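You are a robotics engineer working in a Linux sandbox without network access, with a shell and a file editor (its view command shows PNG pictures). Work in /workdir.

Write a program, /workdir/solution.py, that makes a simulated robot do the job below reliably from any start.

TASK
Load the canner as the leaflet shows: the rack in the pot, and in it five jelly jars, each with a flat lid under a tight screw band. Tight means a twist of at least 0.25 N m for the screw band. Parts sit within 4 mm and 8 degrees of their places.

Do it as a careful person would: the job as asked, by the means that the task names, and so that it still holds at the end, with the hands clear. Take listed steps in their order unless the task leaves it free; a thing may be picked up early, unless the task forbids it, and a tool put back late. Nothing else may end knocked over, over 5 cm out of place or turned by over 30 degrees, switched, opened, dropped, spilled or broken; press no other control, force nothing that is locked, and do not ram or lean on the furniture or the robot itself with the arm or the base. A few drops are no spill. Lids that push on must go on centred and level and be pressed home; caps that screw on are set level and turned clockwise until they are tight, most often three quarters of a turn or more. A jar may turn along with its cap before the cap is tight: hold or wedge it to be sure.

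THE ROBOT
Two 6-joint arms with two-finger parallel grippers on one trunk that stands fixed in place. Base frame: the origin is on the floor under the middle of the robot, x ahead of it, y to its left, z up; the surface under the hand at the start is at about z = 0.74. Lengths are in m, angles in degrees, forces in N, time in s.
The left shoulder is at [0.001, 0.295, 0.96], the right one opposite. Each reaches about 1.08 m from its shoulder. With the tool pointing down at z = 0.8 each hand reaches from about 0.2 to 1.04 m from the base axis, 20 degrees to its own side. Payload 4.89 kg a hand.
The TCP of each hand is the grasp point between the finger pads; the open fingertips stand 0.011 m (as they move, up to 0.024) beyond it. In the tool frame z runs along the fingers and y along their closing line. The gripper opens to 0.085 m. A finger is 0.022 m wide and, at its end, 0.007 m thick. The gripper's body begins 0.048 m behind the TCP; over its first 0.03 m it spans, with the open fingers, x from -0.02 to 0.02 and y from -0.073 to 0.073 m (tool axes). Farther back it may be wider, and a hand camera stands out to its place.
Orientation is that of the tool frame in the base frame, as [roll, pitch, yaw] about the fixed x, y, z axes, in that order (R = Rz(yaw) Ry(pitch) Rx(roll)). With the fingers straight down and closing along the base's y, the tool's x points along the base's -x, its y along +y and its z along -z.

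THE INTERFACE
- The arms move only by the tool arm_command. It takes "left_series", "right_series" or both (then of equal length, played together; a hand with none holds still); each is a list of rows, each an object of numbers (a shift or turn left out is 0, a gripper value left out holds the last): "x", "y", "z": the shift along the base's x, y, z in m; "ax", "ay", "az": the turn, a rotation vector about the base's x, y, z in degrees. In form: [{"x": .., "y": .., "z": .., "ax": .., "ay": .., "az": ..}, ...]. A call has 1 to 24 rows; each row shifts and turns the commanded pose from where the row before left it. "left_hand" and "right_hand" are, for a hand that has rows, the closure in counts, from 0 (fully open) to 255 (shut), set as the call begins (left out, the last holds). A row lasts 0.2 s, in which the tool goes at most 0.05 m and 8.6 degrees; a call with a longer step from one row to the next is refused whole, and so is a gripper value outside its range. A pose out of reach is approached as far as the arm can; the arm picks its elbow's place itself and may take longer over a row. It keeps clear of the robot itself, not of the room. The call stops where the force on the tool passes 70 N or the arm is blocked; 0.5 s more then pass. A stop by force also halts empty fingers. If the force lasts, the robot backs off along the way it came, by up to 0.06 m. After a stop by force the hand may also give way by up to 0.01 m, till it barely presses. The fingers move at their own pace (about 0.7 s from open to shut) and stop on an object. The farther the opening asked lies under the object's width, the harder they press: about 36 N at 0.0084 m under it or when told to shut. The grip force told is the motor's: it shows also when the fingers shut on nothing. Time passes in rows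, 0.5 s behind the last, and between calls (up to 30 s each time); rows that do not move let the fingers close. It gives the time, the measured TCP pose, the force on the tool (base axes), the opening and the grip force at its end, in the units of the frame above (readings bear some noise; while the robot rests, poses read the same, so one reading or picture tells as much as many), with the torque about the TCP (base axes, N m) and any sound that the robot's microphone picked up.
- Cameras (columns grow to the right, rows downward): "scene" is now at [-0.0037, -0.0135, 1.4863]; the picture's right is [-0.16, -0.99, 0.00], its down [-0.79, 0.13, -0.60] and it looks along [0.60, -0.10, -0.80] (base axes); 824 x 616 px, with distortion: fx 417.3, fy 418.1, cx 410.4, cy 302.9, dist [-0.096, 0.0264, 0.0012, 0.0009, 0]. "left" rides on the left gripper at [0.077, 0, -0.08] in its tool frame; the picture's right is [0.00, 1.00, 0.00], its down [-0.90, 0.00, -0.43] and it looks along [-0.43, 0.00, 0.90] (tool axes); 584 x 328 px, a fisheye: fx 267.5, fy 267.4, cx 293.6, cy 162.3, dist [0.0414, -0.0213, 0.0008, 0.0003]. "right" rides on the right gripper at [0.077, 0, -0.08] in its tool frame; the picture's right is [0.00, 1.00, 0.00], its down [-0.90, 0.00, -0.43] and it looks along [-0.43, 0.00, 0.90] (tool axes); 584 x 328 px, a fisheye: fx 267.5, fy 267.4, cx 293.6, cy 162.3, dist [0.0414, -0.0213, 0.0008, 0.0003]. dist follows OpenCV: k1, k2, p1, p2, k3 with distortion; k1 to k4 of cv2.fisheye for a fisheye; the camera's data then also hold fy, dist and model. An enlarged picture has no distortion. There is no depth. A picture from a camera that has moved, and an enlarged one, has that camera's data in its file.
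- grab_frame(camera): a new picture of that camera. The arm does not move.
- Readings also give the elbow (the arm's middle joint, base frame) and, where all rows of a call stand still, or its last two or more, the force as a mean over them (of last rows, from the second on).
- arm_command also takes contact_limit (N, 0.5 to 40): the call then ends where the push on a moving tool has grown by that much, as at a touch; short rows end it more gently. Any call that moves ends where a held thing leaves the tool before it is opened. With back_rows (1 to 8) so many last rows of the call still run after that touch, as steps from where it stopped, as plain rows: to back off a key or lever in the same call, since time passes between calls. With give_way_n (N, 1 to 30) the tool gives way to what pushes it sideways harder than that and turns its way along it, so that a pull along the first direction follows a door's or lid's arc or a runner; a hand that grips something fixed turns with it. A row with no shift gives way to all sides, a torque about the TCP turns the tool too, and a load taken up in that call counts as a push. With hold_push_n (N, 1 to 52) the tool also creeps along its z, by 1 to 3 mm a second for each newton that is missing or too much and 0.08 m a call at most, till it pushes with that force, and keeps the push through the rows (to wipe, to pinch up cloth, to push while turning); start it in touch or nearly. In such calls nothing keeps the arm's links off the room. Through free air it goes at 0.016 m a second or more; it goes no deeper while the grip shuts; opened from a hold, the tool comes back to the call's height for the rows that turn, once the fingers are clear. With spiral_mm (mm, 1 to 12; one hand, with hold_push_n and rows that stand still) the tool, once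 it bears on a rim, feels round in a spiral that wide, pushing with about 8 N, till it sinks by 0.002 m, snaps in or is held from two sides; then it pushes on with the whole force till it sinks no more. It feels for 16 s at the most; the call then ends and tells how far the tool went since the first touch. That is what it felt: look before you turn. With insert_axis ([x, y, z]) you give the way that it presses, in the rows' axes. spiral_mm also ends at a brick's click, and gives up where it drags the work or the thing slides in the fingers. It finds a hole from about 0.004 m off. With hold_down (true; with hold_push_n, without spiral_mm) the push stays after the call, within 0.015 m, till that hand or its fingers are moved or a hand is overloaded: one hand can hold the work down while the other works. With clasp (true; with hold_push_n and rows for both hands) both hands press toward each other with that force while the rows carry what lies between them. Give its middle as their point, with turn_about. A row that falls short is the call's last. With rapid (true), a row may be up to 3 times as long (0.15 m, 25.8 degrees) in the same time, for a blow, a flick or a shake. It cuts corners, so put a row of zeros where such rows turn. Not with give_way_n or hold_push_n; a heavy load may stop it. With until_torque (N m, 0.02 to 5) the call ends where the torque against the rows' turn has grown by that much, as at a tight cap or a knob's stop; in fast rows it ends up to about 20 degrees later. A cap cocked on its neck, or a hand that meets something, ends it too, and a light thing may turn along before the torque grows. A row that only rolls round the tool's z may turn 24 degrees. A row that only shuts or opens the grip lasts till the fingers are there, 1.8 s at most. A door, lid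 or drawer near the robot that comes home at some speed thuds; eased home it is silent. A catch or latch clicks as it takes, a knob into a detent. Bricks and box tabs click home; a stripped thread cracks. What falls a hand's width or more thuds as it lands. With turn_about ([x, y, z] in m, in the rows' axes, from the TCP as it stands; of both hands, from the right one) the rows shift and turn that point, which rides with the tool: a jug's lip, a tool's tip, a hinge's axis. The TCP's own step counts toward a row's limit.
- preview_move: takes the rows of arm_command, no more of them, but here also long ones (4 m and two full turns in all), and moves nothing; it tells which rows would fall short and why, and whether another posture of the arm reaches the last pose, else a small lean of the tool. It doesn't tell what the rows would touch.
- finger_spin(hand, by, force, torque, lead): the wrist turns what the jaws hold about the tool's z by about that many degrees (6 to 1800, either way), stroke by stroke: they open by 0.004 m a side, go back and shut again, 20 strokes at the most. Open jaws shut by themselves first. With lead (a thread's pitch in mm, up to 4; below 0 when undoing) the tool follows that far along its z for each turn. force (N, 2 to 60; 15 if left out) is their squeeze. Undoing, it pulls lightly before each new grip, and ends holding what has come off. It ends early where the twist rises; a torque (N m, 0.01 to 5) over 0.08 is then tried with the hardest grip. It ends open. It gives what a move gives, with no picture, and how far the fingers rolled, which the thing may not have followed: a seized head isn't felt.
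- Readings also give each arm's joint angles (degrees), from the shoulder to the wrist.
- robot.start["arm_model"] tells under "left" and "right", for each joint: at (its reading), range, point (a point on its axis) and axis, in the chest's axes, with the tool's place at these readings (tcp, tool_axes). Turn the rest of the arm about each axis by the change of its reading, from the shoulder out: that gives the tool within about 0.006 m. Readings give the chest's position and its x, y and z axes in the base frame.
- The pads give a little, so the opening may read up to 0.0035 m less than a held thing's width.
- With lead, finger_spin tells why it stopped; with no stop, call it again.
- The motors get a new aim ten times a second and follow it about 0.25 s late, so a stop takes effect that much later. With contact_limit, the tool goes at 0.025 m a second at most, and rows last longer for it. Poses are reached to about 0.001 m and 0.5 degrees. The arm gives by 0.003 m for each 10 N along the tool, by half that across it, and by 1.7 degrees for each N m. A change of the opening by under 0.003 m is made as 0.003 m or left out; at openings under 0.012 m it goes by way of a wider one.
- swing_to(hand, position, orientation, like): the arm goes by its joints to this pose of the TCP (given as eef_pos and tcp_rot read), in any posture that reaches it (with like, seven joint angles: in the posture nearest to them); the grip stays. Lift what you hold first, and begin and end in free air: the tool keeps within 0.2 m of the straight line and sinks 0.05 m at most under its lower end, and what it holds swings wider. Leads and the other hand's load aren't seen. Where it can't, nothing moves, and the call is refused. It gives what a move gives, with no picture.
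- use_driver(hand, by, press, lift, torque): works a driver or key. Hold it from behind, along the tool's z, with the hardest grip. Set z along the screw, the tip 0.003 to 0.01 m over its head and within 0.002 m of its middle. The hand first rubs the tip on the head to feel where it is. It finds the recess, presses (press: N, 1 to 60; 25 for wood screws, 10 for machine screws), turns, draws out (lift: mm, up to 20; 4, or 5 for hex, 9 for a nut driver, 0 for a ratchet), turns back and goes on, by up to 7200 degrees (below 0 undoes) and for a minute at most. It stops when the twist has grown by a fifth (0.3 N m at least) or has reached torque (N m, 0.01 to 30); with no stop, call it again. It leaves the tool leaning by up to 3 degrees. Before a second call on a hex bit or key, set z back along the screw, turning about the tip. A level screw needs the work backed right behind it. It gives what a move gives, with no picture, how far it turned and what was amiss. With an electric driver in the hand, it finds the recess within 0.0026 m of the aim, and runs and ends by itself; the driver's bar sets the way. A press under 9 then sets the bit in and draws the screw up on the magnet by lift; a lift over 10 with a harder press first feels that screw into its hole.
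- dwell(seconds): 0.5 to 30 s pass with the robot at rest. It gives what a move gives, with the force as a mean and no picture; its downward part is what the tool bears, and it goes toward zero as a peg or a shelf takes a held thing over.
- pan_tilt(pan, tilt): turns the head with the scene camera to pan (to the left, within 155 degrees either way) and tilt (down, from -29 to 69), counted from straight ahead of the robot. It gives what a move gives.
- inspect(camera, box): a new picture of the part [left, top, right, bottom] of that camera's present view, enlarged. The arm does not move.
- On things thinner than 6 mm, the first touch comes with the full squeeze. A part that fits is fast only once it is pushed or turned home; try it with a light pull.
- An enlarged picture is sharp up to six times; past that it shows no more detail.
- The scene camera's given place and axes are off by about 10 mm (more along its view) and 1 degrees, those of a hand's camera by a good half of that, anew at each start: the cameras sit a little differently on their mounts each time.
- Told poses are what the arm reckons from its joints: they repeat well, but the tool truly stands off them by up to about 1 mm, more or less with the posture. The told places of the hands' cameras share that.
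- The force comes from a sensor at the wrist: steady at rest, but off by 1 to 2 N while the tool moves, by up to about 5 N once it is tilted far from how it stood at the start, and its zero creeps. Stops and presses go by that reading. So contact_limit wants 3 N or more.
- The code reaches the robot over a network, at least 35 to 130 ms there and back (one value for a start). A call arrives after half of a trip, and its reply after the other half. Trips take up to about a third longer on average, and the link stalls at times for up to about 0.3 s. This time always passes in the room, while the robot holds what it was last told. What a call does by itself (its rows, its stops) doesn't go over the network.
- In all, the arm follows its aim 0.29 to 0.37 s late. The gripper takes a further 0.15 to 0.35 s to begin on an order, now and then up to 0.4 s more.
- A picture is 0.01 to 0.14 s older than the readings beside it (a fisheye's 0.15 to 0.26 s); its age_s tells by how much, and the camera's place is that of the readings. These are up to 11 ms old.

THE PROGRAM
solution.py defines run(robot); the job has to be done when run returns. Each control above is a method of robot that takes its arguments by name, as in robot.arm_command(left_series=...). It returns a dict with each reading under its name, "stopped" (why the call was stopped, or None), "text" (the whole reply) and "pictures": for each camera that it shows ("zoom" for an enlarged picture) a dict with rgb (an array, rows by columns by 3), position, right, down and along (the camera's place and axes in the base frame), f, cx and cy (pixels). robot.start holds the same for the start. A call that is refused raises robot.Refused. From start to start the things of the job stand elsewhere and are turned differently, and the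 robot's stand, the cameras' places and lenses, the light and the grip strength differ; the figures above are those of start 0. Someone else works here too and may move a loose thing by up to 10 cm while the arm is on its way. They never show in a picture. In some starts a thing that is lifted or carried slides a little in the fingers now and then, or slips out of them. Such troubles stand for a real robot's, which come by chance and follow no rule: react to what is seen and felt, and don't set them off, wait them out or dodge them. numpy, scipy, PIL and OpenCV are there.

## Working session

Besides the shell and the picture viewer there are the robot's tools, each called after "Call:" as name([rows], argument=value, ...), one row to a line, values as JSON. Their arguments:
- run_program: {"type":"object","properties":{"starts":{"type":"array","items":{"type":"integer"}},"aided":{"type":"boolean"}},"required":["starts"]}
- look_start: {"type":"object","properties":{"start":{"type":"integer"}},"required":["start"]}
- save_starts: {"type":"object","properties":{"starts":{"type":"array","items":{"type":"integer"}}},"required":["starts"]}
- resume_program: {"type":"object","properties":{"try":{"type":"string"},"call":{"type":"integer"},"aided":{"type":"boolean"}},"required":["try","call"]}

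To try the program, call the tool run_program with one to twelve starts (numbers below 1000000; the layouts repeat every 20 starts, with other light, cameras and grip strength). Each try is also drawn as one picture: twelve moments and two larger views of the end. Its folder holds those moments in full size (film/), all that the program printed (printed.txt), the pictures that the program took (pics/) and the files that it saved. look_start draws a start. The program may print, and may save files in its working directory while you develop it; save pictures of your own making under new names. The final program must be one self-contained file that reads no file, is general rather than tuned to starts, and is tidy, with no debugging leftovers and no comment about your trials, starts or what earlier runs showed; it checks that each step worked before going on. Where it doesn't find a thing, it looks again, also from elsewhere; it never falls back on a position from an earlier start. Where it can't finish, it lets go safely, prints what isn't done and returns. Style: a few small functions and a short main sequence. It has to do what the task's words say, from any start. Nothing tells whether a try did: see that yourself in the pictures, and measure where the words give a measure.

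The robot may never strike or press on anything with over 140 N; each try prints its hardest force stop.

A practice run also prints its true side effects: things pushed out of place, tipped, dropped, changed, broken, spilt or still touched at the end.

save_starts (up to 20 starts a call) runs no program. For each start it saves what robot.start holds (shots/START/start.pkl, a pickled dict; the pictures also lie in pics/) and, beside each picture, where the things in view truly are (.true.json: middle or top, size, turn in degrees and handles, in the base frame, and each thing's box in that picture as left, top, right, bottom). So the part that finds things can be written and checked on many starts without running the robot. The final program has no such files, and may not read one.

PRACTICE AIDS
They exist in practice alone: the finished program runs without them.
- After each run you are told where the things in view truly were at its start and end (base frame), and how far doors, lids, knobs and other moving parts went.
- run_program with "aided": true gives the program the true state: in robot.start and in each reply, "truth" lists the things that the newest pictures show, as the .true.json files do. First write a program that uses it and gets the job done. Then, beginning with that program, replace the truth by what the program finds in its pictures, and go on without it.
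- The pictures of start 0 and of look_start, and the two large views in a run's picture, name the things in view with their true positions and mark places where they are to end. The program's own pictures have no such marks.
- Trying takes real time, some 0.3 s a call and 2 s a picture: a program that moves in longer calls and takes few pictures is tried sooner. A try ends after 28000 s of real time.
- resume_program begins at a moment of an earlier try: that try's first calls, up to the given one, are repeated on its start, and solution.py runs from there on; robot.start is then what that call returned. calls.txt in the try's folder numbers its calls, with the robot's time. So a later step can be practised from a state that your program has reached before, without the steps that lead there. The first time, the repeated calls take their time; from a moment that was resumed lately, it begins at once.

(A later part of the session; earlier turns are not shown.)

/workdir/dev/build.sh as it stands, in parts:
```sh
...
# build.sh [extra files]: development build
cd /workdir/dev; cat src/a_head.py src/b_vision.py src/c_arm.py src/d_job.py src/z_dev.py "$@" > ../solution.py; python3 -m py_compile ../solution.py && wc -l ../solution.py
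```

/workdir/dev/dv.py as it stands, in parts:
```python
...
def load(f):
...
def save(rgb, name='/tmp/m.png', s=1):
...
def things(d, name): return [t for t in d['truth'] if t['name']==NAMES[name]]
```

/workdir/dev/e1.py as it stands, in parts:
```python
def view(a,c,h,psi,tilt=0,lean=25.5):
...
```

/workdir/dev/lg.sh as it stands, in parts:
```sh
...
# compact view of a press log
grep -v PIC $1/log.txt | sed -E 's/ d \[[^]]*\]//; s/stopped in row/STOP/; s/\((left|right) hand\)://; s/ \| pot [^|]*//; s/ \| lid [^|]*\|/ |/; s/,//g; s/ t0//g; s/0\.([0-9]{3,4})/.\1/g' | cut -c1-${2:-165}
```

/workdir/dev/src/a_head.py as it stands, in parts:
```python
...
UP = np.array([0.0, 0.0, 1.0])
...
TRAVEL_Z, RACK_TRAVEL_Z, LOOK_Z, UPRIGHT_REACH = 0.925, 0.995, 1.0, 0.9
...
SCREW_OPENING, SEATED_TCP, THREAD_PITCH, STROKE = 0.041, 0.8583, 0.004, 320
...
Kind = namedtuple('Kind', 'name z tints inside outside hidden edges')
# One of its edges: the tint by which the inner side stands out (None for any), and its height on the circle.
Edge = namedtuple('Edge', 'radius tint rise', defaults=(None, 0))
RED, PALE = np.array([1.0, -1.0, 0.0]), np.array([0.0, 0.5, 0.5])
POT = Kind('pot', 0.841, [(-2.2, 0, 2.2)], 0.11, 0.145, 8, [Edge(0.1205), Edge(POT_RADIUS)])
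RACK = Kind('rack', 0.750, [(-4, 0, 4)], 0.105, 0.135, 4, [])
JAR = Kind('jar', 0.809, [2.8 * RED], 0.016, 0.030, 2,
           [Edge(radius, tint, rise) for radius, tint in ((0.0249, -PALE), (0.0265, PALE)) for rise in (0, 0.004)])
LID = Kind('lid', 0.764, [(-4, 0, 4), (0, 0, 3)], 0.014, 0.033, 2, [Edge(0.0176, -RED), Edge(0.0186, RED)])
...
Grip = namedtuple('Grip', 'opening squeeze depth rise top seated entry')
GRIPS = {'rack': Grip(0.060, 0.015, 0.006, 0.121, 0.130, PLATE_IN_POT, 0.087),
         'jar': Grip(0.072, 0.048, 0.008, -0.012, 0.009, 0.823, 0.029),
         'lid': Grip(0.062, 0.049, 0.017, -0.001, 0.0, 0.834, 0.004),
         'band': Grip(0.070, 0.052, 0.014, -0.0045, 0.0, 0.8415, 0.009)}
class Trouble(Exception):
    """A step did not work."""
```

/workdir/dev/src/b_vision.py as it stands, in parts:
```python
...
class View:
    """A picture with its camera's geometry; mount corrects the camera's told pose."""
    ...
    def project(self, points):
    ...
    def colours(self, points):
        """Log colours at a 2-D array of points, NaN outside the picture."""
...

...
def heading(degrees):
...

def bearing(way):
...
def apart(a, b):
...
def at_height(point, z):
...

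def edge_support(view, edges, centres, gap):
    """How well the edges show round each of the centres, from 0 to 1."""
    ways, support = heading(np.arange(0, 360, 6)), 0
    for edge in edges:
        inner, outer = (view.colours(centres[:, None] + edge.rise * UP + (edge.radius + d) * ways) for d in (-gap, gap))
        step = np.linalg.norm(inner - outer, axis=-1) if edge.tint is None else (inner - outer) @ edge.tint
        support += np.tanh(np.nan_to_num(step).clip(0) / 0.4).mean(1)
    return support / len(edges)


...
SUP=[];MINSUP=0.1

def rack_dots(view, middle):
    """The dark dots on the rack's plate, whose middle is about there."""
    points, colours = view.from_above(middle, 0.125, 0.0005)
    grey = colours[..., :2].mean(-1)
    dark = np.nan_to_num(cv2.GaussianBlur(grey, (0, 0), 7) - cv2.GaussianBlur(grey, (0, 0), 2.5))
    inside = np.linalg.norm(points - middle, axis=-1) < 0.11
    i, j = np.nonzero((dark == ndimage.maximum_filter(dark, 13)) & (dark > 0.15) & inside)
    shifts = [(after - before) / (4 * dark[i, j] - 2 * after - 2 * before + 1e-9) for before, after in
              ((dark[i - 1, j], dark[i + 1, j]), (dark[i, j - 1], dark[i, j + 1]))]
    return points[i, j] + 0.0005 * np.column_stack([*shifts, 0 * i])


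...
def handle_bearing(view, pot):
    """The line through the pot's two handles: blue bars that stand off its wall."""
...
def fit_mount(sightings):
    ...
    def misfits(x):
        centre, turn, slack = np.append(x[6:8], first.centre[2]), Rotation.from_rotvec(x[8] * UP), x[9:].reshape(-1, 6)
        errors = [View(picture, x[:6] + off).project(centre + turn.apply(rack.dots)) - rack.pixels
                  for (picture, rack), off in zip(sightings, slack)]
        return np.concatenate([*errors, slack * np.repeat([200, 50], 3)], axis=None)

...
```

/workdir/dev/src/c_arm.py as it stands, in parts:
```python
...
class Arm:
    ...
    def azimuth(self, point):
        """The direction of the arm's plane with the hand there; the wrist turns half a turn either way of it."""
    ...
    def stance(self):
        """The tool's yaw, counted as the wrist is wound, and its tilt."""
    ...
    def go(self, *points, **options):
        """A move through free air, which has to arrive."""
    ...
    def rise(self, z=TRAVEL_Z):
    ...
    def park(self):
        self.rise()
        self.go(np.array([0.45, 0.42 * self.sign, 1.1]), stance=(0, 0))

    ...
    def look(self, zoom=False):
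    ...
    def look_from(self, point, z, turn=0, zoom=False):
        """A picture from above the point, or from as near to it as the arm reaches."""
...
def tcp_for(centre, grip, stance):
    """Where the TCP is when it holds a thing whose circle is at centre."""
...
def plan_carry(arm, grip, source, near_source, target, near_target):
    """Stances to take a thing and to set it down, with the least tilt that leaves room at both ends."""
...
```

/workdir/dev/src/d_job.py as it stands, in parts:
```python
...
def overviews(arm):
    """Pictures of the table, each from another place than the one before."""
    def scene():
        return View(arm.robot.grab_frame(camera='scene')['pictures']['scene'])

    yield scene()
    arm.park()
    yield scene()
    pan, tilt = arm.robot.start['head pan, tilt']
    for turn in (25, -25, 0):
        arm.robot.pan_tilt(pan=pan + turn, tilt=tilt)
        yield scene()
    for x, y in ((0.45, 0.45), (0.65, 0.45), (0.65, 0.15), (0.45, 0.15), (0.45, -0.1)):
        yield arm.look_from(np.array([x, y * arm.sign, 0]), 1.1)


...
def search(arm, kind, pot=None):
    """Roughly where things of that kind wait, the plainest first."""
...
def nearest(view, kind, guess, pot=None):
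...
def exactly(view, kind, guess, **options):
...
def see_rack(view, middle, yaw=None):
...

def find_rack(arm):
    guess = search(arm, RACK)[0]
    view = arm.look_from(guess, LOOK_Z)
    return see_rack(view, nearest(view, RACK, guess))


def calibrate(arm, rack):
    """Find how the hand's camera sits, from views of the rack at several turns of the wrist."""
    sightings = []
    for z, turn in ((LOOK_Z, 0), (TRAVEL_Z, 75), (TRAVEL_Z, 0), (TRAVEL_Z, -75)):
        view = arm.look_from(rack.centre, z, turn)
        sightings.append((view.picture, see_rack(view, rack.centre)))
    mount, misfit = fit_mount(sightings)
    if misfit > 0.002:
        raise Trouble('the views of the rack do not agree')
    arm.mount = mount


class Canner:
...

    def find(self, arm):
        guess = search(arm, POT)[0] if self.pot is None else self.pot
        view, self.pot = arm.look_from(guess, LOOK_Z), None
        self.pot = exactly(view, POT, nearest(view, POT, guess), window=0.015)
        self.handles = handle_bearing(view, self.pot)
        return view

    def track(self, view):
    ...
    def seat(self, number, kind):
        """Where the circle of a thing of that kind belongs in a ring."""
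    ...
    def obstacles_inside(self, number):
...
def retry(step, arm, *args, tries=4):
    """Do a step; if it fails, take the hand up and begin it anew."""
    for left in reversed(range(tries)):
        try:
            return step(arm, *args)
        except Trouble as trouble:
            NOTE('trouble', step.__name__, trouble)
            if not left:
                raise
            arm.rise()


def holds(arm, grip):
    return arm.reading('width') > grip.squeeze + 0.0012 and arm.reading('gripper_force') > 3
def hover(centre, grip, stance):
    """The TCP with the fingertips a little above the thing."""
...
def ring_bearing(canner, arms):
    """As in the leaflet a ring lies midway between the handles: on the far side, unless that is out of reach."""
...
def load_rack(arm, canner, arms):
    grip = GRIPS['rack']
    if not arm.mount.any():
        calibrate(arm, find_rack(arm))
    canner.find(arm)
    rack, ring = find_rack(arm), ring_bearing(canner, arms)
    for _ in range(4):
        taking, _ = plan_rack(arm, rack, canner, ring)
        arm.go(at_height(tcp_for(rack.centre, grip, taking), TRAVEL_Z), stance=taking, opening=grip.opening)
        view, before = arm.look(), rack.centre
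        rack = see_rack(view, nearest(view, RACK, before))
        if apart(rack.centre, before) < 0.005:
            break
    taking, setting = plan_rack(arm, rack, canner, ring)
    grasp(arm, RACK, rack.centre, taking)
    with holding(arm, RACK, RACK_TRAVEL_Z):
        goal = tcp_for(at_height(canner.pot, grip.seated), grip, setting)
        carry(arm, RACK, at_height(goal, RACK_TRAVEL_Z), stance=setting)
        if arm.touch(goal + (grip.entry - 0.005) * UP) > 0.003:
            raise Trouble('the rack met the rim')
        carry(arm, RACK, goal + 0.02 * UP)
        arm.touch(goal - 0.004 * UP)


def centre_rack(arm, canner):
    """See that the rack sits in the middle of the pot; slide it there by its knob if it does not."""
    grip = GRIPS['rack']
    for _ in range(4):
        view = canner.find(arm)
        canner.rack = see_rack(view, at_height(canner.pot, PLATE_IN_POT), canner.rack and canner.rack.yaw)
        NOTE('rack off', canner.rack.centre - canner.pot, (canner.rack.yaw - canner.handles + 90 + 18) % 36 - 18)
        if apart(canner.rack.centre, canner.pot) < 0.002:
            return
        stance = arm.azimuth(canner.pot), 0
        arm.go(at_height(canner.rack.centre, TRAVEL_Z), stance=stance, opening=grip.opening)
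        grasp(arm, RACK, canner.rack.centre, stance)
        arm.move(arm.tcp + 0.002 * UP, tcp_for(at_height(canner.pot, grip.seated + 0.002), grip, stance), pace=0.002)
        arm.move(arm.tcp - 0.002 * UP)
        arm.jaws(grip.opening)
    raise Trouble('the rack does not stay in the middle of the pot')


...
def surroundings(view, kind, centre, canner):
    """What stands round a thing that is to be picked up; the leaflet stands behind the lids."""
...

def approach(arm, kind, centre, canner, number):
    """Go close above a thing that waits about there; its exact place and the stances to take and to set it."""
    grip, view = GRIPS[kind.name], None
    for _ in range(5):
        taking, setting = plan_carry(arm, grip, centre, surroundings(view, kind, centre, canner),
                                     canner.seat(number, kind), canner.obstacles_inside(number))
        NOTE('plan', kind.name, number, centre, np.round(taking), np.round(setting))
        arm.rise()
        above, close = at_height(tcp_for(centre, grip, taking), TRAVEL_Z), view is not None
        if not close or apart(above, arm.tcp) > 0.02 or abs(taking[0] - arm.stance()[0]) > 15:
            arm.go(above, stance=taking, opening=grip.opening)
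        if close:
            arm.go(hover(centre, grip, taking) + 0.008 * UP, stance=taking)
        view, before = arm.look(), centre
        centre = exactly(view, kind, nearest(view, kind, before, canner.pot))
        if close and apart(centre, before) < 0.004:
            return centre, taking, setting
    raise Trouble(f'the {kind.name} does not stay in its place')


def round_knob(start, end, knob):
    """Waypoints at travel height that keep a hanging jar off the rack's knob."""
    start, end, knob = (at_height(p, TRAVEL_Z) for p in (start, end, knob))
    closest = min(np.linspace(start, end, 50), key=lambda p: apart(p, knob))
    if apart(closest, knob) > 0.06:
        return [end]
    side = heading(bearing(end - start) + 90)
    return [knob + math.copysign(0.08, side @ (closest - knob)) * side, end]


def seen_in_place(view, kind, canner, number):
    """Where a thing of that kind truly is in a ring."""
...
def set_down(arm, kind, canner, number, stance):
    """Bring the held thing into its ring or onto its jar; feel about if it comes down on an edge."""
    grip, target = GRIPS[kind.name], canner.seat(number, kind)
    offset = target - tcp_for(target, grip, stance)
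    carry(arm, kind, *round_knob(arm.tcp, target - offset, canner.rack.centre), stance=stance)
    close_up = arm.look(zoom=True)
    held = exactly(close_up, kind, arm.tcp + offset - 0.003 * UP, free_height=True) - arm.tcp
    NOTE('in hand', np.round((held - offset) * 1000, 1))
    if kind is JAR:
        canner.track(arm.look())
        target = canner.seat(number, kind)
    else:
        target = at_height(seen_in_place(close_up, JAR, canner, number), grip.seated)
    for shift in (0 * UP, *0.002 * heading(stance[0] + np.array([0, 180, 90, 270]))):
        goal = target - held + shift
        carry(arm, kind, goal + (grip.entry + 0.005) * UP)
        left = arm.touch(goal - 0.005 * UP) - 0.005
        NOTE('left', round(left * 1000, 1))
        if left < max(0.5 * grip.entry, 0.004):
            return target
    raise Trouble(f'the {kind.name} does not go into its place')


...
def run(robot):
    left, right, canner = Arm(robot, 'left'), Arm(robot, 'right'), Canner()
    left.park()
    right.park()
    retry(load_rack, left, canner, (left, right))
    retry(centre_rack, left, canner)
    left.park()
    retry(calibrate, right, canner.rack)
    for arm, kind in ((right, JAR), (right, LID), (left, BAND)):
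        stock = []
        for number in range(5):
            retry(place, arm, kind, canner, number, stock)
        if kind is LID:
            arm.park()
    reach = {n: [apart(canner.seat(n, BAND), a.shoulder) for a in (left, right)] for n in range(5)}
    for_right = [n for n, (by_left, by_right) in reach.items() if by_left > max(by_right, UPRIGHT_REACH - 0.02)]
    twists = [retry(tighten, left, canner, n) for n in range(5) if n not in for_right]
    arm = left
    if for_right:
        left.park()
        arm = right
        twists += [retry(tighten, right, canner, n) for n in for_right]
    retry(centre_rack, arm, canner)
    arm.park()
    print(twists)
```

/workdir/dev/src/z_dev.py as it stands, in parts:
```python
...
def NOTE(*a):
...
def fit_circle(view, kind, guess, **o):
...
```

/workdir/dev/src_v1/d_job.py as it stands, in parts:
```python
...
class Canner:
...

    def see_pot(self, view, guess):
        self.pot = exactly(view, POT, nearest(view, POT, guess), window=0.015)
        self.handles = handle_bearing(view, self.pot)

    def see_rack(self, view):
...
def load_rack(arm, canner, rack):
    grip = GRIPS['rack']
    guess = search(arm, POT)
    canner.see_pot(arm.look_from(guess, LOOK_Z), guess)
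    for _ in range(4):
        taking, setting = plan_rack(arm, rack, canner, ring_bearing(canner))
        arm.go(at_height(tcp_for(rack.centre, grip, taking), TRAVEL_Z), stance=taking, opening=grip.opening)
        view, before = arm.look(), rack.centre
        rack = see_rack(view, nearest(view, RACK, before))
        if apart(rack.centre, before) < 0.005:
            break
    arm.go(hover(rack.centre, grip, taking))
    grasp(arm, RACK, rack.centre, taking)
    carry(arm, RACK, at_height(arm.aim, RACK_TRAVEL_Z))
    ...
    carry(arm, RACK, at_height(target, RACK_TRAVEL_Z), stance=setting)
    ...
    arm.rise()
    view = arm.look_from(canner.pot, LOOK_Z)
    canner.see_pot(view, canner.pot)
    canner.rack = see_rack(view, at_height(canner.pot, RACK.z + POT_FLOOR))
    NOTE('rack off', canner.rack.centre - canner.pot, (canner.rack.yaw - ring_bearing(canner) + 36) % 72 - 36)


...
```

```bash
cd /workdir/runs; for d in 017_*; do echo == $d; grep -E "^  #|real time|Trouble|Error|TRUE" $d/log.txt | cut -c1-150 | grep -v "# plan" | tail -40; done
```

```text
== 017_start14
  # rack off [ 0.0008  0.0007 -0.087 ] 0.37167165302426497
  # in hand [-3.3 -0.6 -0.8]
  # left -1.4
  # placed [3.7 0.8 0. ]
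  # in hand [-2.8 -0.  -1.8]
  # left -1.0
  # placed [3.1 0.3 0. ]
  # in hand [-2.3 -0.1 -2.8]
  # left 22.3
  # left -1.7
  # placed [1.2 1.1 0. ]
  # trouble place the jar is not where it was
  # trouble place the jar is not where it was
  # trouble place the jar is not where it was
  # trouble place the jar is not where it was
    raise Trouble(f'the {kind.name} is not where it was')
<run_path>.Trouble: the jar is not where it was
real time 516.1506624221802 cpu 8.967189782
== 017_start17
  # trouble load_rack the rack is not where it was
  # trouble load_rack the rack is not where it was
  # trouble load_rack the rack is not where it was
  # trouble load_rack the rack is not where it was
    raise Trouble(f'the {kind.name} is not where it was')
<run_path>.Trouble: the rack is not where it was
real time 118.70806503295898 cpu 3.813774783
== 017_start3
  # rack off [ 0.0003 -0.0018 -0.087 ] -0.7828288717648633
  # trouble place the jar does not stay in its place
  # trouble place the jar does not stay in its place
  # trouble place the jar does not stay in its place
  # trouble place the jar does not stay in its place
    raise Trouble(f'the {kind.name} does not stay in its place')
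<run_path>.Trouble: the jar does not stay in its place
real time 431.89753317832947 cpu 10.759329362
```

```bash
cd /workdir/runs; sed -n '/mount/,$p' 017_start14/log.txt | awk 'c; /mount/{n++; if(n==2){c=1; print}}' | sed -E 's/,//g; s/stopped in row/STOP/; s/0\.([0-9]{3,4})/.\1/g; s/ F \[.*T \[[^]]*\]//' | cut -c1-150 | head -84; echo; grep -A14 -m1 "# plan" 017_start3/log.txt | cut -c1-150; tail -32 017_start17/log.txt | head -14 | cut -c1-120
```

```text
     mount [-0.4 -0.9 11.9] [-0.24  1.3  -1.98] misfit 0.5
  43 PIC scene grab search/overviews/scene
  # plan jar 0 [ .4106 -.4019  .809 ] [146.   0.] [179.   0.]
  44   66.5 r 24 {'hand': 40} [.4161 -.3891 .9249] d [-1.8 -0.4 -0.1] [179.8 -0.2 -42.5] w .0724 0.0   
  45   67.6 r 2 {'hand': 40} [.4089 -.402 .925] d [0.1 0.3 0.1] [179.7 -0.2 -34.4] w .0724 0.1   
  46 PIC right grab place/approach
     fit jar  [ .4089 -.3851  .809 ] sup 0.38 spot [2.84] err(awaysidez) [0.  0.1 0. ] tilt 0
  # plan jar 0 [ .4089 -.3851  .809 ] [148.   0.] [179.   0.]
  47   69.1 r 3  [.4092 -.3851 .848] d [ 0.3 -0.  -0. ] [-179.8 0.0 -32.1] w .0724 0.1   
  48 PIC right grab place/approach
     fit jar  [ .4093 -.3847  .809 ] sup 0.51 spot [2.66] err(awaysidez) [-0.1 -0.4  0. ] tilt 0
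  49   70.2 r 2 {'hand': 40} [.4094 -.3843 .8399] d [ 0.1  0.4 -0.1] [-179.8 0.0 -31.6] w .0724 0.0   
  50   72.5 r 8 {'contact_limit': 4} [.409 -.3853 .8048] d [-0.3 -0.6 -0.2] [179.5 0.2 -31.6] w .0724 0.1   
  51   74.0 r 1 {'hand': 112} [.409 -.3853 .8047] d [ 0.   0.  -0.1] [179.6 0.2 -31.6] w .0569 26.9   
  52   75.5 r 4  [.4087 -.3852 .9251] d [-0.3  0.1  0.1] [-179.8 0.1 -31.6] w .0569 27.7   
  53   78.4 r 11  [.6706 -.0706 .9249] d [ 0.   0.5 -0.1] [179.8 -0.2 -1.2] w .0569 27.9   
  54 PIC right insp place/set_down
     fit jar {'free_height': True} [ .6673 -.0712  .9281] sup 0.67 spot [2.66] err(awaysidez) [ 3.7  0.2 -1.9] tilt 0
  # in hand [-3.3 -0.6 -0.8]
  55 PIC right grab place/set_down
     fit pot  [ .5941 -.0758  .841 ] sup 0.49 spot [2.66] err(awaysidez) [-1.1  2.8  0.5] tilt 0
     fit rack [ .5926 -.0747  .754 ] 4.4 83 err [-0.4 -2.7  0. ] 2.4
  56   80.1 r 3  [.6738 -.0681 .8534] d [ 0.1 -0.  -0.4] [-179.7 -0.2 -1.3] w .0569 27.8   
  57   82.6 r 9 {'contact_limit': 4} [.6737 -.0682 .8184] d [ 0.  -0.1  3.6] [179.8 -0.2 -1.2] w .0569 27.7 STOP 9 (right hand): the force on the tool
  # left -1.4
  58   83.9 r 1 {'hand': 40} [.6737 -.0682 .8185] d [0.  0.  0.1] [179.8 -0.2 -1.2] w .0716 0.0   
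  59   85.4 r 4  [.6739 -.0684 .9249] d [ 0.2 -0.2 -0.1] [179.8 -0.2 -1.3] w .0716 0.1   
  60 PIC right insp place
     fit jar  [ .674  -.0679  .823 ] sup 0.54 spot [2.66] err(awaysidez) [-0.  -0.1 -0. ] tilt 0
  # placed [3.7 0.8 0. ]
  61   86.8 r 3 {'hand': 40} [.6742 -.0672 .8536] d [ 0.2  0.7 -0.4] [-179.7 -0.2 -1.3] w .0716 0.1   
  62   89.1 r 8 {'contact_limit': 4} [.6742 -.0684 .8193] d [ 0.2 -0.5  0.3] [179.8 -0.2 -1.3] w .0716 0.0   
  63   90.6 r 1 {'hand': 112} [.6742 -.0685 .8194] d [ 0.  -0.1  0.1] [179.8 -0.2 -1.3] w .0569 30.8   
  64   92.0 r 4  [.6736 -.0682 .9247] d [-0.6  0.3 -0.3] [-179.7 -0.1 -1.3] w .0569 30.4   
  65   93.1 r 2  [.6706 -.0691 .9251] d [ 0.2 -0.4  0.1] [179.8 -0.1 -1.3] w .0569 30.2   
  66 PIC right insp place/set_down
     fit jar {'free_height': True} [ .6678 -.0691  .9273] sup 0.68 spot [2.66] err(awaysidez) [ 2.2  0.1 -1.7] tilt 0
  # in hand [-2.8 -0.  -1.8]
  67 PIC right grab place/set_down
     fit pot  [ .5947 -.0751  .841 ] sup 0.50 spot [2.66] err(awaysidez) [-1.6  2.2  0.5] tilt 0
     fit rack [ .5948 -.074   .754 ] 4.7 88 err [-0.2 -2.   0. ] 1.7
  68   94.8 r 3  [.6751 -.0669 .8551] d [-0.3  0.8  0.3] [179.8 -0.1 -1.3] w .0569 30.3   
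  69   97.3 r 9 {'contact_limit': 4} [.6757 -.0678 .8198] d [ 0.3 -0.1  4. ] [-179.7 -0.1 -1.3] w .0569 30.6 STOP 9 (right hand): the force on the too
  # left -1.0
  70   98.6 r 1 {'hand': 40} [.6757 -.0678 .8198] d [0. 0. 0.] [-179.7 -0.1 -1.3] w .0716 0.0   
  71  100.1 r 4  [.6756 -.0676 .925] d [-0.1  0.2  0. ] [-179.7 -0.1 -1.3] w .0716 0.0   
  72 PIC right insp place
     fit jar  [ .6756 -.0673  .823 ] sup 0.54 spot [2.66] err(awaysidez) [ 0.4 -0.7 -0. ] tilt 0
  # placed [3.1 0.3 0. ]
  73  101.5 r 3 {'hand': 40} [.676 -.0677 .8535] d [ 0.4 -0.4 -0.5] [179.8 0.0 -1.3] w .0716 0.0   
  74  103.7 r 8 {'contact_limit': 4} [.6749 -.0669 .8199] d [-0.7  0.4  0.9] [179.8 -0.1 -1.3] w .0716 0.0   
  75  105.0 r 1 {'hand': 112} [.6749 -.0669 0.82] d [0.  0.  0.1] [179.7 -0.1 -1.3] w .0569 30.7   
  76  106.5 r 4  [.6752 -.067 .9247] d [ 0.3 -0.1 -0.3] [-179.8 -0.1 -1.3] w .0569 30.4   
  77  107.6 r 2  [.6725 -.0677 .9254] d [-0.  -0.   0.4] [-179.8 -0.1 -1.3] w .0569 30.4   
  78 PIC right insp place/set_down
     fit jar {'free_height': True} [ .6702 -.0678  .9266] sup 0.68 spot [2.66] err(awaysidez) [ 2.8 -0.2 -1.4] tilt 1
  # in hand [-2.3 -0.1 -2.8]
  79 PIC right grab place/set_down
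     fit pot  [ .5947 -.0755  .841 ] sup 0.51 spot [2.66] err(awaysidez) [-1.6  2.5  0.5] tilt 0
     fit rack [ .5967 -.0738  .754 ] 4.9 89 err [ 0.7 -1.8  0. ] 1.9
  80  109.2 r 3  [.6765 -.067 .8551] d [-0.2 -0.  -0.7] [179.7 -0.1 -1.3] w .0569 30.5   
  81  110.7 r 9 {'contact_limit': 4} [.6763 -.0672 .8441] d [-0.4 -0.2 27.3] [-179.8 0.0 -1.3] w .0569 31.0 STOP 5 (right hand): the force on the tool
  # left 22.3
  82  111.8 r 2  [.6753 -.0673 .8556] d [ 0.6 -0.3 -0.2] [179.7 0.0 -1.3] w .0569 30.0   
  83  114.3 r 9 {'contact_limit': 4} [.6752 -.0664 .8201] d [0.5 0.6 3.3] [-179.8 0.0 -1.3] w .0569 30.5 STOP 9 (right hand): the force on the tool ch
  # left -1.7
  84  115.6 r 1 {'hand': 40} [.6752 -.0665 .8202] d [ 0.  -0.1  0.1] [-179.8 0.0 -1.3] w .0716 0.0   
  85  117.1 r 4  [.6749 -.0667 .9249] d [-0.3 -0.2 -0.1] [-179.8 0.0 -1.3] w .0716 0.1   
  86 PIC right insp place
     fit jar  [ .6757 -.066   .823 ] sup 0.54 spot [2.66] err(awaysidez) [ 0.3  0.  -0. ] tilt 0
  # placed [1.2 1.1 0. ]
  # plan jar 1 [ .4312 -.5031  .809 ] [-103.    0.] [-104.    0.]
  87  122.7 r 24 {'hand': 40} [.5116 -.3566 .9251] d [-0.9  1.1  0.1] [179.9 0.1 170.5] w .0716 0.1   
  88  126.0 r 13 {'hand': 40} [.4304 -.5024 .9245] d [ 0.  -0.3 -0.6] [179.6 -0.1 77.0] w .0716 0.0   
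  89 PIC right grab place/approach
     fit jar  [ .428  -.4828  .809 ] sup 0.39 spot [2.62] err(awaysidez) [ 0.2 -1.   0. ] tilt 0
  # plan jar 1 [ .428  -.4828  .809 ] [-106.    0.] [-104.    0.]
  90  127.4 r 3  [.4277 -.482 .8485] d [-0.3  0.8  0.5] [-179.7 0.0 74.2] w .0716 0.1   
  91 PIC right grab place/approach
  # trouble place the jar is not where it was
  92  128.8 r 3  [.4282 -.4825 .9248] d [ 0.5 -0.5 -0.2] [179.9 0.1 74.2] w .0716 0.1   
  93 PIC scene grab search/overviews/scene
  # plan jar 1 [ .4312 -.5013  .809 ] [-103.    0.] [-104.    0.]
  94  130.4 r 2 {'hand': 40} [.4302 -.5009 .9252] d [-1.   0.4  0.2] [179.9 0.1 76.8] w .0716 0.1   

  # plan jar 0 [ 0.4744 -0.2013  0.809 ] [-109.    0.] [-107.    0.]
  44   64.4 r 9 {'hand': 40} [0.4741, -0.2011, 0.9247] d [-0.3  0.2 -0.3] [179.7, 0.4, 71.2] F [-0.1, 0.0, 0.2] T [0.0, -0.04, 0.0] w 0.0723 0.0   
  45 PIC right grab place/approach
     fit jar  [ 0.5028 -0.1869  0.809 ] sup 0.36 spot [2.91] err(away,side,z) [-1.   0.9  0. ] tilt 0
  # plan jar 0 [ 0.5028 -0.1869  0.809 ] [-108.    0.] [-107.    0.]
  46   65.7 r 2 {'hand': 40} [0.5029, -0.1873, 0.9259] d [ 0.1 -0.4  0.9] [180.0, -0.2, 72.0] F [-0.4, -0.5, 0.2] T [0.06, -0.09, -0.02] w 0.0723 0.1 
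  47   66.9 r 3  [0.5025, -0.1868, 0.848] d [-0.3  0.1 -0. ] [180.0, -0.2, 72.5] F [-0.4, -0.3, 0.4] T [0.01, -0.08, 0.02] w 0.0723 0.1   
  48 PIC right grab place/approach
     fit jar  [ 0.5986 -0.2067  0.809 ] sup 0.32 spot [2.58] err(away,side,z) [-1.8  4.7  0. ] tilt 0
  # plan jar 0 [ 0.5986 -0.2067  0.809 ] [-107.    0.] [-107.    0.]
  49   68.4 r 3  [0.5026, -0.1873, 0.925] d [ 0.1 -0.5  0. ] [180.0, -0.3, 72.5] F [-0.3, -0.1, 0.2] T [0.0, -0.06, 0.01] w 0.0723 0.1   
  50   69.8 r 4 {'hand': 40} [0.599, -0.2062, 0.9249] d [ 0.4  0.5 -0.1] [-179.8, 0.4, 73.0] F [-0.1, -0.2, 0.3] T [0.02, -0.01, 0.03] w 0.0723 0.1   
  51   71.1 r 3  [0.5984, -0.2069, 0.8479] d [-0.2 -0.2 -0.1] [179.9, -0.2, 73.2] F [-0.3, -0.4, 0.4] T [0.06, -0.04, 0.01] w 0.0723 0.2   
  52 PIC right grab place/approach
     fit jar  [ 0.5051 -0.1924  0.809 ] sup 0.24 spot [2.04] err(away,side,z) [-0.5  5.3  0. ] tilt 0
  27 PIC scene grab search/overviews/scene
  28   29.7 l 2  [0.7848, -0.0418, 0.9996] d [-0.1  0.2 -0.4] [-179.8, 0.4, 155.9] F [-0.4, -0.9, -0.1] T [0.11, -0.06, 
  29 PIC left grab load_rack/find_rack/look_from
  # trouble load_rack the rack is not where it was
  30   30.9 l 2  [0.7804, -0.051, 1.0] d [0. 0. 0.] [179.9, -0.2, 155.9] F [0.4, -0.1, 0.3] T [0.0, 0.06, 0.0] w 0.0852 
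  31 PIC left grab load_rack/find/look_from
     fit pot {'window': 0.015} [ 0.8055 -0.0674  0.841 ] sup 0.70 spot [3.] err(away,side,z) [-1.1 -1.   0.5] tilt 0
     handles 78.0 err -3
  32 PIC scene grab search/overviews/scene
  33   32.4 l 2  [0.785, -0.0419, 1.0] d [0.1 0.1 0. ] [180.0, -0.2, 155.9] F [-0.1, -0.5, 0.0] T [0.08, -0.01, 0.0] w 0
  34 PIC left grab load_rack/find_rack/look_from
  # trouble load_rack the rack is not where it was
Traceback (most recent call last):
  File "solution.py", line 942, in run
```

```bash
cd /workdir/dev && cat > /tmp/a.py <<'EOF'
exec(open('/workdir/dev/dv.py').read())
a=load('/workdir/runs/017_start14/v0054.pkl'); b=load('/workdir/runs/017_start14/v0055.pkl')
for d in (a,b): print({k:(np.round(v,4).tolist() if k!='model' else v) for k,v in d['pic'].items() if k!='rgb'})
def view2(d):
    tool=Rotation.from_euler('xyz',d['rot'],degrees=True)
    cam=tool*Rotation.from_matrix(np.column_stack([[0,1,0],[-0.9,0,-0.43],[-0.43,0,0.9]]))
    v=View(d['pic']); m=d['mount']
    v.origin=v.origin+cam.apply(m[:3]); v.axes=Rotation.from_rotvec(cam.apply(m[3:])).as_matrix()@v.axes
    return v
for run,ns in (('017_start14',(54,55,60,66,67,72,78,79,86)),('013_start17',(52,54,71,73)),('013_start1',(61,))):
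  for n in ns:
    d=load('/workdir/runs/%s/v%04d.pkl'%(run,n))
    t=min(things(d,'jar'),key=lambda t:apart(t['centre'],d['p'])); c=np.array(t['centre'])+0.030*UP
    o=[]
    for v in (d['view'],view2(d)):
        a=bearing(c-v.origin); R=np.array([heading(a),heading(a+90),UP])
        o+=[np.round(R@(fit_circle(v,JAR,c,free_height=f)-c)*1000,1) for f in (0,1)]+['|']
    print(run,n,'Z' if d['zoom'] else ' ',d['w'],*o)
EOF
python3 /tmp/a.py
```

```text
{'position': [0.7473, -0.0717, 1.0041], 'right': [-0.0211, -0.9998, 0.0034], 'down': [-0.9038, 0.0206, 0.4273], 'along': [-0.4273, 0.0059, -0.9041], 'f': 531.9, 'cx': 296.3, 'cy': 170.6, 'age_s': 0.194}
{'position': [0.7473, -0.0718, 1.0042], 'right': [-0.0215, -0.9998, 0.0035], 'down': [-0.9039, 0.021, 0.4273], 'along': [-0.4272, 0.006, -0.9041], 'f': 267.5, 'cx': 293.6, 'cy': 162.3, 'fy': 267.4, 'dist': [0.0414, -0.0213, 0.0008, 0.0003], 'model': 'fisheye', 'age_s': 0.194}
017_start14 54 Z 0.0569 [-0.1  0.1  0. ] [ 3.7  0.2 -2. ] | [-0.1  0.1  0. ] [ 3.8  0.2 -2. ] |
017_start14 55   0.0569 [-0.4  0.1  0. ] [-0.4  0.1  0. ] | [-0.4  0.1  0. ] [-0.4  0.1  0. ] |
017_start14 60 Z 0.0716 [-0.1 -0.1  0. ] [ 0.9 -0.  -2. ] | [-0.1 -0.1  0. ] [ 0.9  0.  -2.2] |
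017_start14 66 Z 0.0569 [-1.4 -0.   0. ] [ 2.1  0.1 -1.7] | [-1.4 -0.   0. ] [ 2.3  0.1 -1.8] |
017_start14 67   0.0569 [-1.9 -0.2  0. ] [ 1.9 -0.2 -1.7] | [-1.9 -0.2  0. ] [ 1.9 -0.2 -1.7] |
017_start14 72 Z 0.0716 [ 0.3 -0.7  0. ] [ 1.2 -0.6 -2. ] | [ 0.3 -0.8  0. ] [ 1.2 -0.7 -2. ] |
017_start14 78 Z 0.0569 [-0.7 -0.2  0. ] [ 2.6 -0.2 -1.3] | [-0.7 -0.2  0. ] [ 2.6 -0.2 -1.3] |
017_start14 79   0.0569 [-1.1 -0.2  0. ] [ 2.5 -0.2 -1.5] | [-1.  -0.2  0. ] [ 2.5 -0.2 -1.5] |
017_start14 86 Z 0.0716 [0.3 0.  0. ] [ 1.2  0.1 -2. ] | [0.3 0.  0. ] [ 1.2  0.1 -2. ] |
013_start17 52   0.0569 [0.3 0.1 0. ] [-0.2  0.1  0.5] | [0.3 0.1 0. ] [-0.2  0.1  0.5] |
013_start17 54 Z 0.0569 [0.2 0.4 0. ] [ 0.4  0.4 -0.2] | [0.2 0.4 0. ] [ 0.4  0.4 -0.2] |
013_start17 71   0.0581 [-1.  -0.4  0. ] [-1.8 -0.   1.2] | [-1.1 -0.5  0. ] [-1.8 -0.   1.2] |
013_start17 73 Z 0.0581 [-0.5  0.1  0. ] [-1.2  0.6  1.3] | [-0.5  0.1  0. ] [-1.2  0.6  1.3] |
013_start1 61   0.0577 [0.5 0.2 0. ] [-0.9  0.9  1.8] | [0.5 0.2 0. ] [-0.8  0.8  1.8] |
```

```bash
cd /workdir/dev && cat >> dv.py <<'EOF'
def overlay(v,circles,s=1):
    im=cv2.resize(v.picture['rgb'],None,fx=s,fy=s,interpolation=cv2.INTER_CUBIC).copy()
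    for c,r,col in circles:
        for p in v.project(c+r*heading(np.arange(0,360,4.0))): cv2.circle(im,(int((p[0]+.5)*s),int((p[1]+.5)*s)),1,col,-1)
    return im
EOF
cat > /tmp/a.py <<'EOF'
exec(open('/workdir/dev/dv.py').read())
ims=[]
for n in (54,66):
    d=load('/workdir/runs/017_start14/v%04d.pkl'%n); v=d['view']
    t=min(things(d,'jar'),key=lambda t:apart(t['centre'],d['p'])); c=np.array(t['centre'])+0.030*UP
    a=fit_circle(v,JAR,c); sa=SUP[0]; b=fit_circle(v,JAR,c,free_height=True); print(sa,SUP[0],c,d['p'])
    ims.append(overlay(v,[(a,0.0257,(0,255,0)),(a+0.004*UP,0.0257,(0,255,0)),(b,0.0257,(0,0,255)),(b+0.004*UP,0.0257,(0,0,255))],2)[400:1100,230:930])
save(np.hstack(ims))
EOF
python3 /tmp/a.py
```

```text
0.5992171869531312 0.6738994234480247 [ 0.671 -0.071  0.93 ] [0.6706, -0.0706, 0.9249]
0.5596178700271692 0.6794379280081648 [ 0.67  -0.069  0.929] [0.6706, -0.0691, 0.9251]
```

View /tmp/m.png

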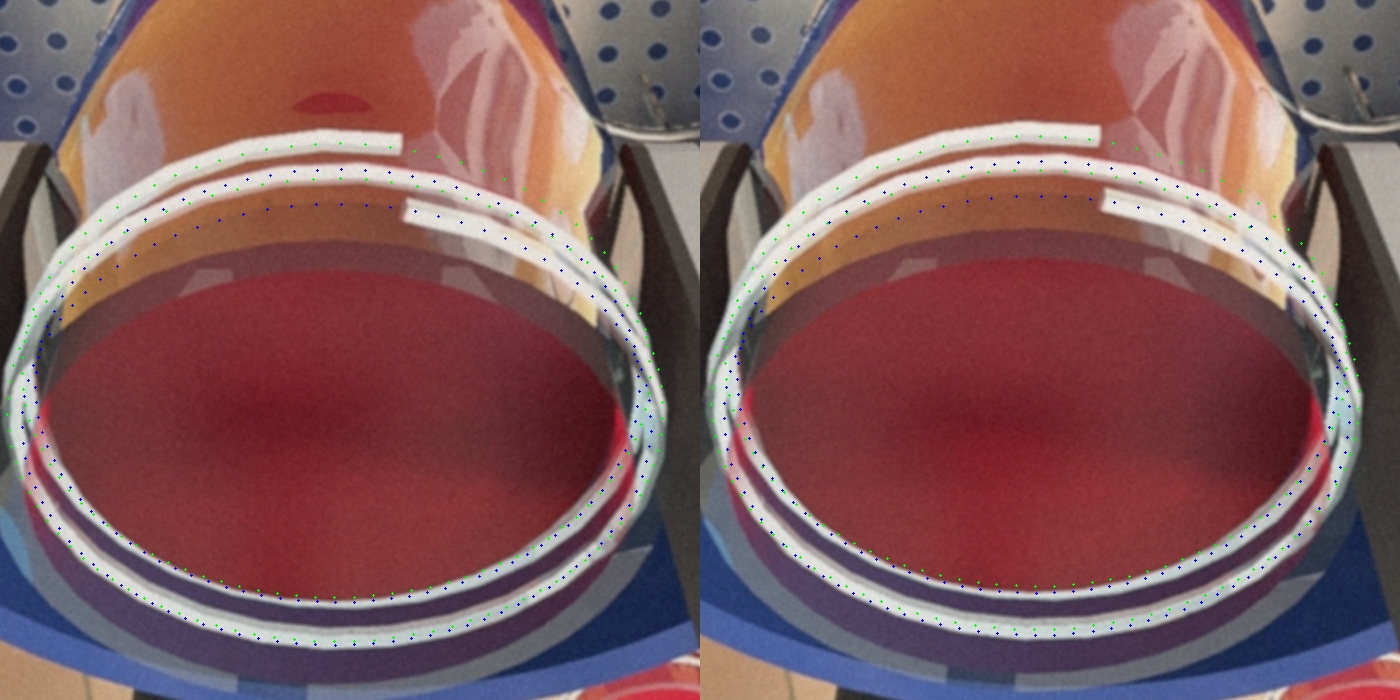

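```bash
cd /workdir/dev && python3 - <<'EOF'
s=open('src/b_vision.py').read()
i=s.index('def edge_support'); j=s.index('def rack_dots')
s=s[:i]+'''def edge_support(view, edges, centres, gap, phase=0):
    """How well the edges show round each of the centres, from 0 to 1; a thread begins at the phase."""
    turns = np.arange(60) / 60
    ways, support = heading(phase + 360 * turns), 0
    for edge in edges:
        line = edge.radius * ways + np.outer(edge.rise + edge.pitch * turns, UP)
        inner, outer = (view.colours(centres[:, None] + line + side * gap * ways) for side in (-1, 1))
        step = np.linalg.norm(inner - outer, axis=-1) if edge.tint is None else (inner - outer) @ edge.tint
        support += np.tanh(np.nan_to_num(step).clip(0) / 0.4).mean(1)
    return support / len(edges)


def fit_circle(view, kind, guess, window=0.006, free_height=False):
    """The exact centre of a round thing near guess, or None if it does not show there."""
    sight = (guess - view.origin) / (guess - view.origin)[2]

    def best_fit(phase):
        centre, spacing, ticks = np.array(guess), window / 5, range(-5, 6)
        while spacing > 0.00008:
            steps = [(i, j, 0) + 2 * k * sight for i in ticks for j in ticks for k in (ticks if free_height else [0])]
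            centres = centre + np.array(steps) * spacing
            support = edge_support(view, kind.edges, centres, max(spacing, 0.0005), phase)
            centre, spacing, ticks = centres[support.argmax()], spacing / 2, range(-2, 3)
        return support.max(), centre

    support, centre = max(map(best_fit, range(0, 360, 45) if kind.edges[0].pitch else [0]), key=lambda fit: fit[0])
    SUP[:]=[support]
    return centre if support > MINSUP else None
SUP=[];MINSUP=0.1


'''+s[j:]
open('src/b_vision.py','w').write(s)
s=open('src/a_head.py').read()
s=s.replace('''# One of its edges: the tint by which the inner side stands out (None for any), and its height on the circle.
Edge = namedtuple('Edge', 'radius tint rise', defaults=(None, 0))''','''# One of its edges: the tint by which the inner side stands out (None for any), its height above the circle,
# and how far it climbs in a turn if it is a thread.
Edge = namedtuple('Edge', 'radius tint rise pitch', defaults=(None, 0, 0))''')
open('src/a_head.py','w').write(s)
EOF
cat > /tmp/a.py <<'EOF'
exec(open('/workdir/dev/dv.py').read())
import time
def mk(r,w,z0,p):
    return JAR._replace(edges=[Edge(r+s*w,s*PALE,z0+rise+(0.004 if p<0 else 0),p) for s in (-1,1) for rise in (0,0.004)])
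C=[]
for f in sorted(glob.glob('/workdir/runs/013_start1[7]/v*.pkl')+glob.glob('/workdir/runs/013_start1/v*.pkl')+glob.glob('/workdir/runs/017_start14/v00[4-9]*.pkl')+glob.glob('/workdir/runs/017_start3/v00[45]*.pkl')):
    d=load(f)
    if d['cam']=='right' and np.any(d['mount']):
        for t in things(d,'jar'):
            c=np.array(t['centre'])+0.030*UP
            if apart(c,d['p'])<0.03 and t['tilt']<3: C.append((d,c))
dist=np.array([np.linalg.norm(c-d['view'].origin) for d,c in C]); G=[dist<0.115,(dist>0.115)&(dist<0.16),dist>0.16]; print([g.sum() for g in G])
for r,w,z0,p in [(0.0257,0.0008,-0.002,-0.004),(0.0257,0.0008,-0.002,0.004),(0.0254,0.0008,-0.002,0.004),(0.0254,0.0006,-0.002,0.004),(0.0251,0.0007,-0.002,0.004)]:
    K=mk(r,w,z0,p); E=[];t0=time.time()
    for (d,c),held in zip(C,G[0]):
        v=d['view']; a=bearing(c-v.origin); R=np.array([heading(a),heading(a+90),UP])
        e=fit_circle(v,K,c+[0.002,-0.002,-0.003*held],free_height=held); E.append([*(R@(e-c)*1000),SUP[0]])
    E=np.array(E); print(r,w,z0,p,'%.2fs'%((time.time()-t0)/len(C)))
    for g in G: print('    ',np.round(E[g].mean(0),2),np.round(E[g].std(0),2))
EOF
python3 /tmp/a.py
```

```text
[np.int64(11), np.int64(10), np.int64(9)]
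0.0257 0.0008 -0.002 -0.004 0.21s
     [ 1.24  0.7  -1.25  0.64] [1.32 0.33 0.9  0.05]
     [-0.19  0.66  0.    0.4 ] [0.67 0.87 0.   0.1 ]
     [-0.28 -0.29  0.    0.49] [0.67 0.53 0.   0.07]
0.0257 0.0008 -0.002 0.004 0.21s
     [ 0.61 -0.31 -0.85  0.73] [0.75 0.44 0.54 0.05]
     [-0.33  0.49  0.    0.41] [0.47 0.93 0.   0.11]
     [-0.27 -0.46  0.    0.5 ] [0.63 0.42 0.   0.08]
0.0254 0.0008 -0.002 0.004 0.21s
     [-0.2  -0.33 -0.05  0.73] [0.78 0.43 0.46 0.05]
     [-0.62  0.48  0.    0.44] [0.55 0.95 0.   0.11]
     [-0.44 -0.48  0.    0.53] [0.82 0.47 0.   0.07]
0.0254 0.0006 -0.002 0.004 0.20s
     [-0.25 -0.31 -0.05  0.69] [0.7  0.37 0.55 0.06]
     [-0.7   0.44  0.    0.4 ] [0.64 0.92 0.   0.11]
     [-0.51 -0.47  0.    0.48] [0.81 0.49 0.   0.08]
0.0251 0.0007 -0.002 0.004 0.21s
     [-1.08 -0.28  0.76  0.71] [0.69 0.39 0.5  0.05]
     [-0.99  0.41  0.    0.42] [0.46 0.91 0.   0.1 ]
     [-0.77 -0.51  0.    0.52] [0.83 0.44 0.   0.08]
```

```bash
cd /workdir/dev && python3 - <<'EOF'
def sub(f,*pairs):
    s=open(f).read()
    for a,b in pairs:
        assert a in s,(f,a)
        s=s.replace(a,b)
    open(f,'w').write(s)
sub('src/a_head.py',("Kind('jar', 0.809,","Kind('jar', 0.807,"),
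 ("[Edge(radius, tint, rise) for radius, tint in ((0.0249, -PALE), (0.0265, PALE)) for rise in (0, 0.004)]",
  "[Edge(*side, rise, THREAD_PITCH) for side in ((0.0247, -PALE), (0.0263, PALE)) for rise in (0, THREAD_PITCH)]"),
 ("Grip(0.072, 0.048, 0.008, -0.012, 0.009, 0.823, 0.029)","Grip(0.072, 0.048, 0.008, -0.010, 0.011, 0.821, 0.029)"))
sub('src/b_vision.py',("return np.concatenate([*errors, slack * np.repeat([200, 50], 3)], axis=None)",
 "return np.concatenate([*errors, np.vstack([slack, x[:6] / 8]) * np.repeat([200, 50], 3)], axis=None)"))
sub('src/d_job.py',('''    yield scene()
    arm.park()
''','''    arm.park()
'''),
('''def find_rack(arm):
    guess = search(arm, RACK)[0]
    view = arm.look_from(guess, LOOK_Z)
    return see_rack(view, nearest(view, RACK, guess))


''',''),
('''    sightings = []
    for z, turn in ((LOOK_Z, 0), (TRAVEL_Z, 75), (TRAVEL_Z, 0), (TRAVEL_Z, -75)):
        view = arm.look_from(rack.centre, z, turn)
        sightings.append((view.picture, see_rack(view, rack.centre)))
''','''    sightings, across = [], heading(arm.azimuth(middle) + 90)
    for z, turn, aside in ((LOOK_Z, 0, 0.06), (TRAVEL_Z, 75, 0), (TRAVEL_Z, -75, 0), (TRAVEL_Z, 0, -0.05)):
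        view = arm.look_from(middle + aside * across, z, turn)
        sightings.append((view.picture, see_rack(view, middle)))
'''),
("def calibrate(arm, rack):","def calibrate(arm, middle):"),
('''    def find(self, arm):
        guess = search(arm, POT)[0] if self.pot is None else self.pot
        view, self.pot = arm.look_from(guess, LOOK_Z), None
        self.pot = exactly(view, POT, nearest(view, POT, guess), window=0.015)
        self.handles = handle_bearing(view, self.pot)
        return view
''','''    def see_pot(self, view, guess):
        self.pot = exactly(view, POT, nearest(view, POT, guess), window=0.015)
        self.handles = handle_bearing(view, self.pot)
'''),
('''            arm.rise()


def holds''','''            arm.park()


def holds'''),
('''    if not arm.mount.any():
        calibrate(arm, find_rack(arm))
    canner.find(arm)
    rack, ring = find_rack(arm), ring_bearing(canner, arms)
''','''    pot = search(arm, POT)[0]
    guess = search(arm, RACK, pot)[0]
    pot_picture = arm.look_from(pot, LOOK_Z).picture
    view = arm.look_from(guess, LOOK_Z)
    rack = see_rack(view, nearest(view, RACK, guess, pot))
    calibrate(arm, rack.centre)
    canner.see_pot(View(pot_picture, arm.mount), pot)
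    ring = ring_bearing(canner, arms)
'''),
("see_rack(view, nearest(view, RACK, before))","see_rack(view, nearest(view, RACK, before, pot))"),
('''        view = canner.find(arm)
''','''        view = arm.look_from(canner.pot, LOOK_Z)
        canner.see_pot(view, canner.pot)
'''),
("retry(calibrate, right, canner.rack)","retry(calibrate, right, canner.rack.centre)"),
("seen_in_place(close_up, JAR, canner, number)","seen_in_place(close_up, JAR if kind is LID else LID, canner, number)"),
)
s=open('src/d_job.py').read()
i=s.index('def approach('); j=s.index('def round_knob')
s=s[:i]+'''def approach(arm, kind, centre, canner, number):
    """Go close above a thing that waits about there; its exact place and the stances to take and to set it."""
    grip = GRIPS[kind.name]

    def plan(view):
        return plan_carry(arm, grip, centre, surroundings(view, kind, centre, canner),
                          canner.seat(number, kind), canner.obstacles_inside(number))

    def go_above(stance):
        arm.rise()
        arm.go(at_height(tcp_for(centre, grip, stance), TRAVEL_Z), stance=stance, opening=grip.opening)

    taking, _ = plan(None)
    for _ in range(3):
        go_above(taking)
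        view = arm.look()
        centre = exactly(view, kind, nearest(view, kind, centre, canner.pot))
        taking, setting = plan(view)
        NOTE('plan', kind.name, number, centre, np.round(taking), np.round(setting))
        if apart(tcp_for(centre, grip, taking), arm.tcp) > 0.03 or abs(taking[0] - arm.stance()[0]) > 15:
            go_above(taking)
        arm.go(hover(centre, grip, taking) + 0.015 * UP, stance=taking)
        close = fit_circle(arm.look(zoom=True), kind, centre)
        if close is not None and apart(close, centre) < 0.004:
            return close, taking, setting
    raise Trouble(f'the {kind.name} does not stay in its place')


'''+s[j:]
open('src/d_job.py','w').write(s)
sub('src/c_arm.py',('''        self.rise()
        self.go(np.array([0.45, 0.42 * self.sign, 1.1]), stance=(0, 0))''','''        home = np.array([0.45, 0.42 * self.sign, 1.1])
        if np.linalg.norm(self.tcp - home) > 0.01:
            self.rise()
            self.go(home, stance=(0, 0))'''))
EOF
./build.sh
```

```text
957 ../solution.py
```

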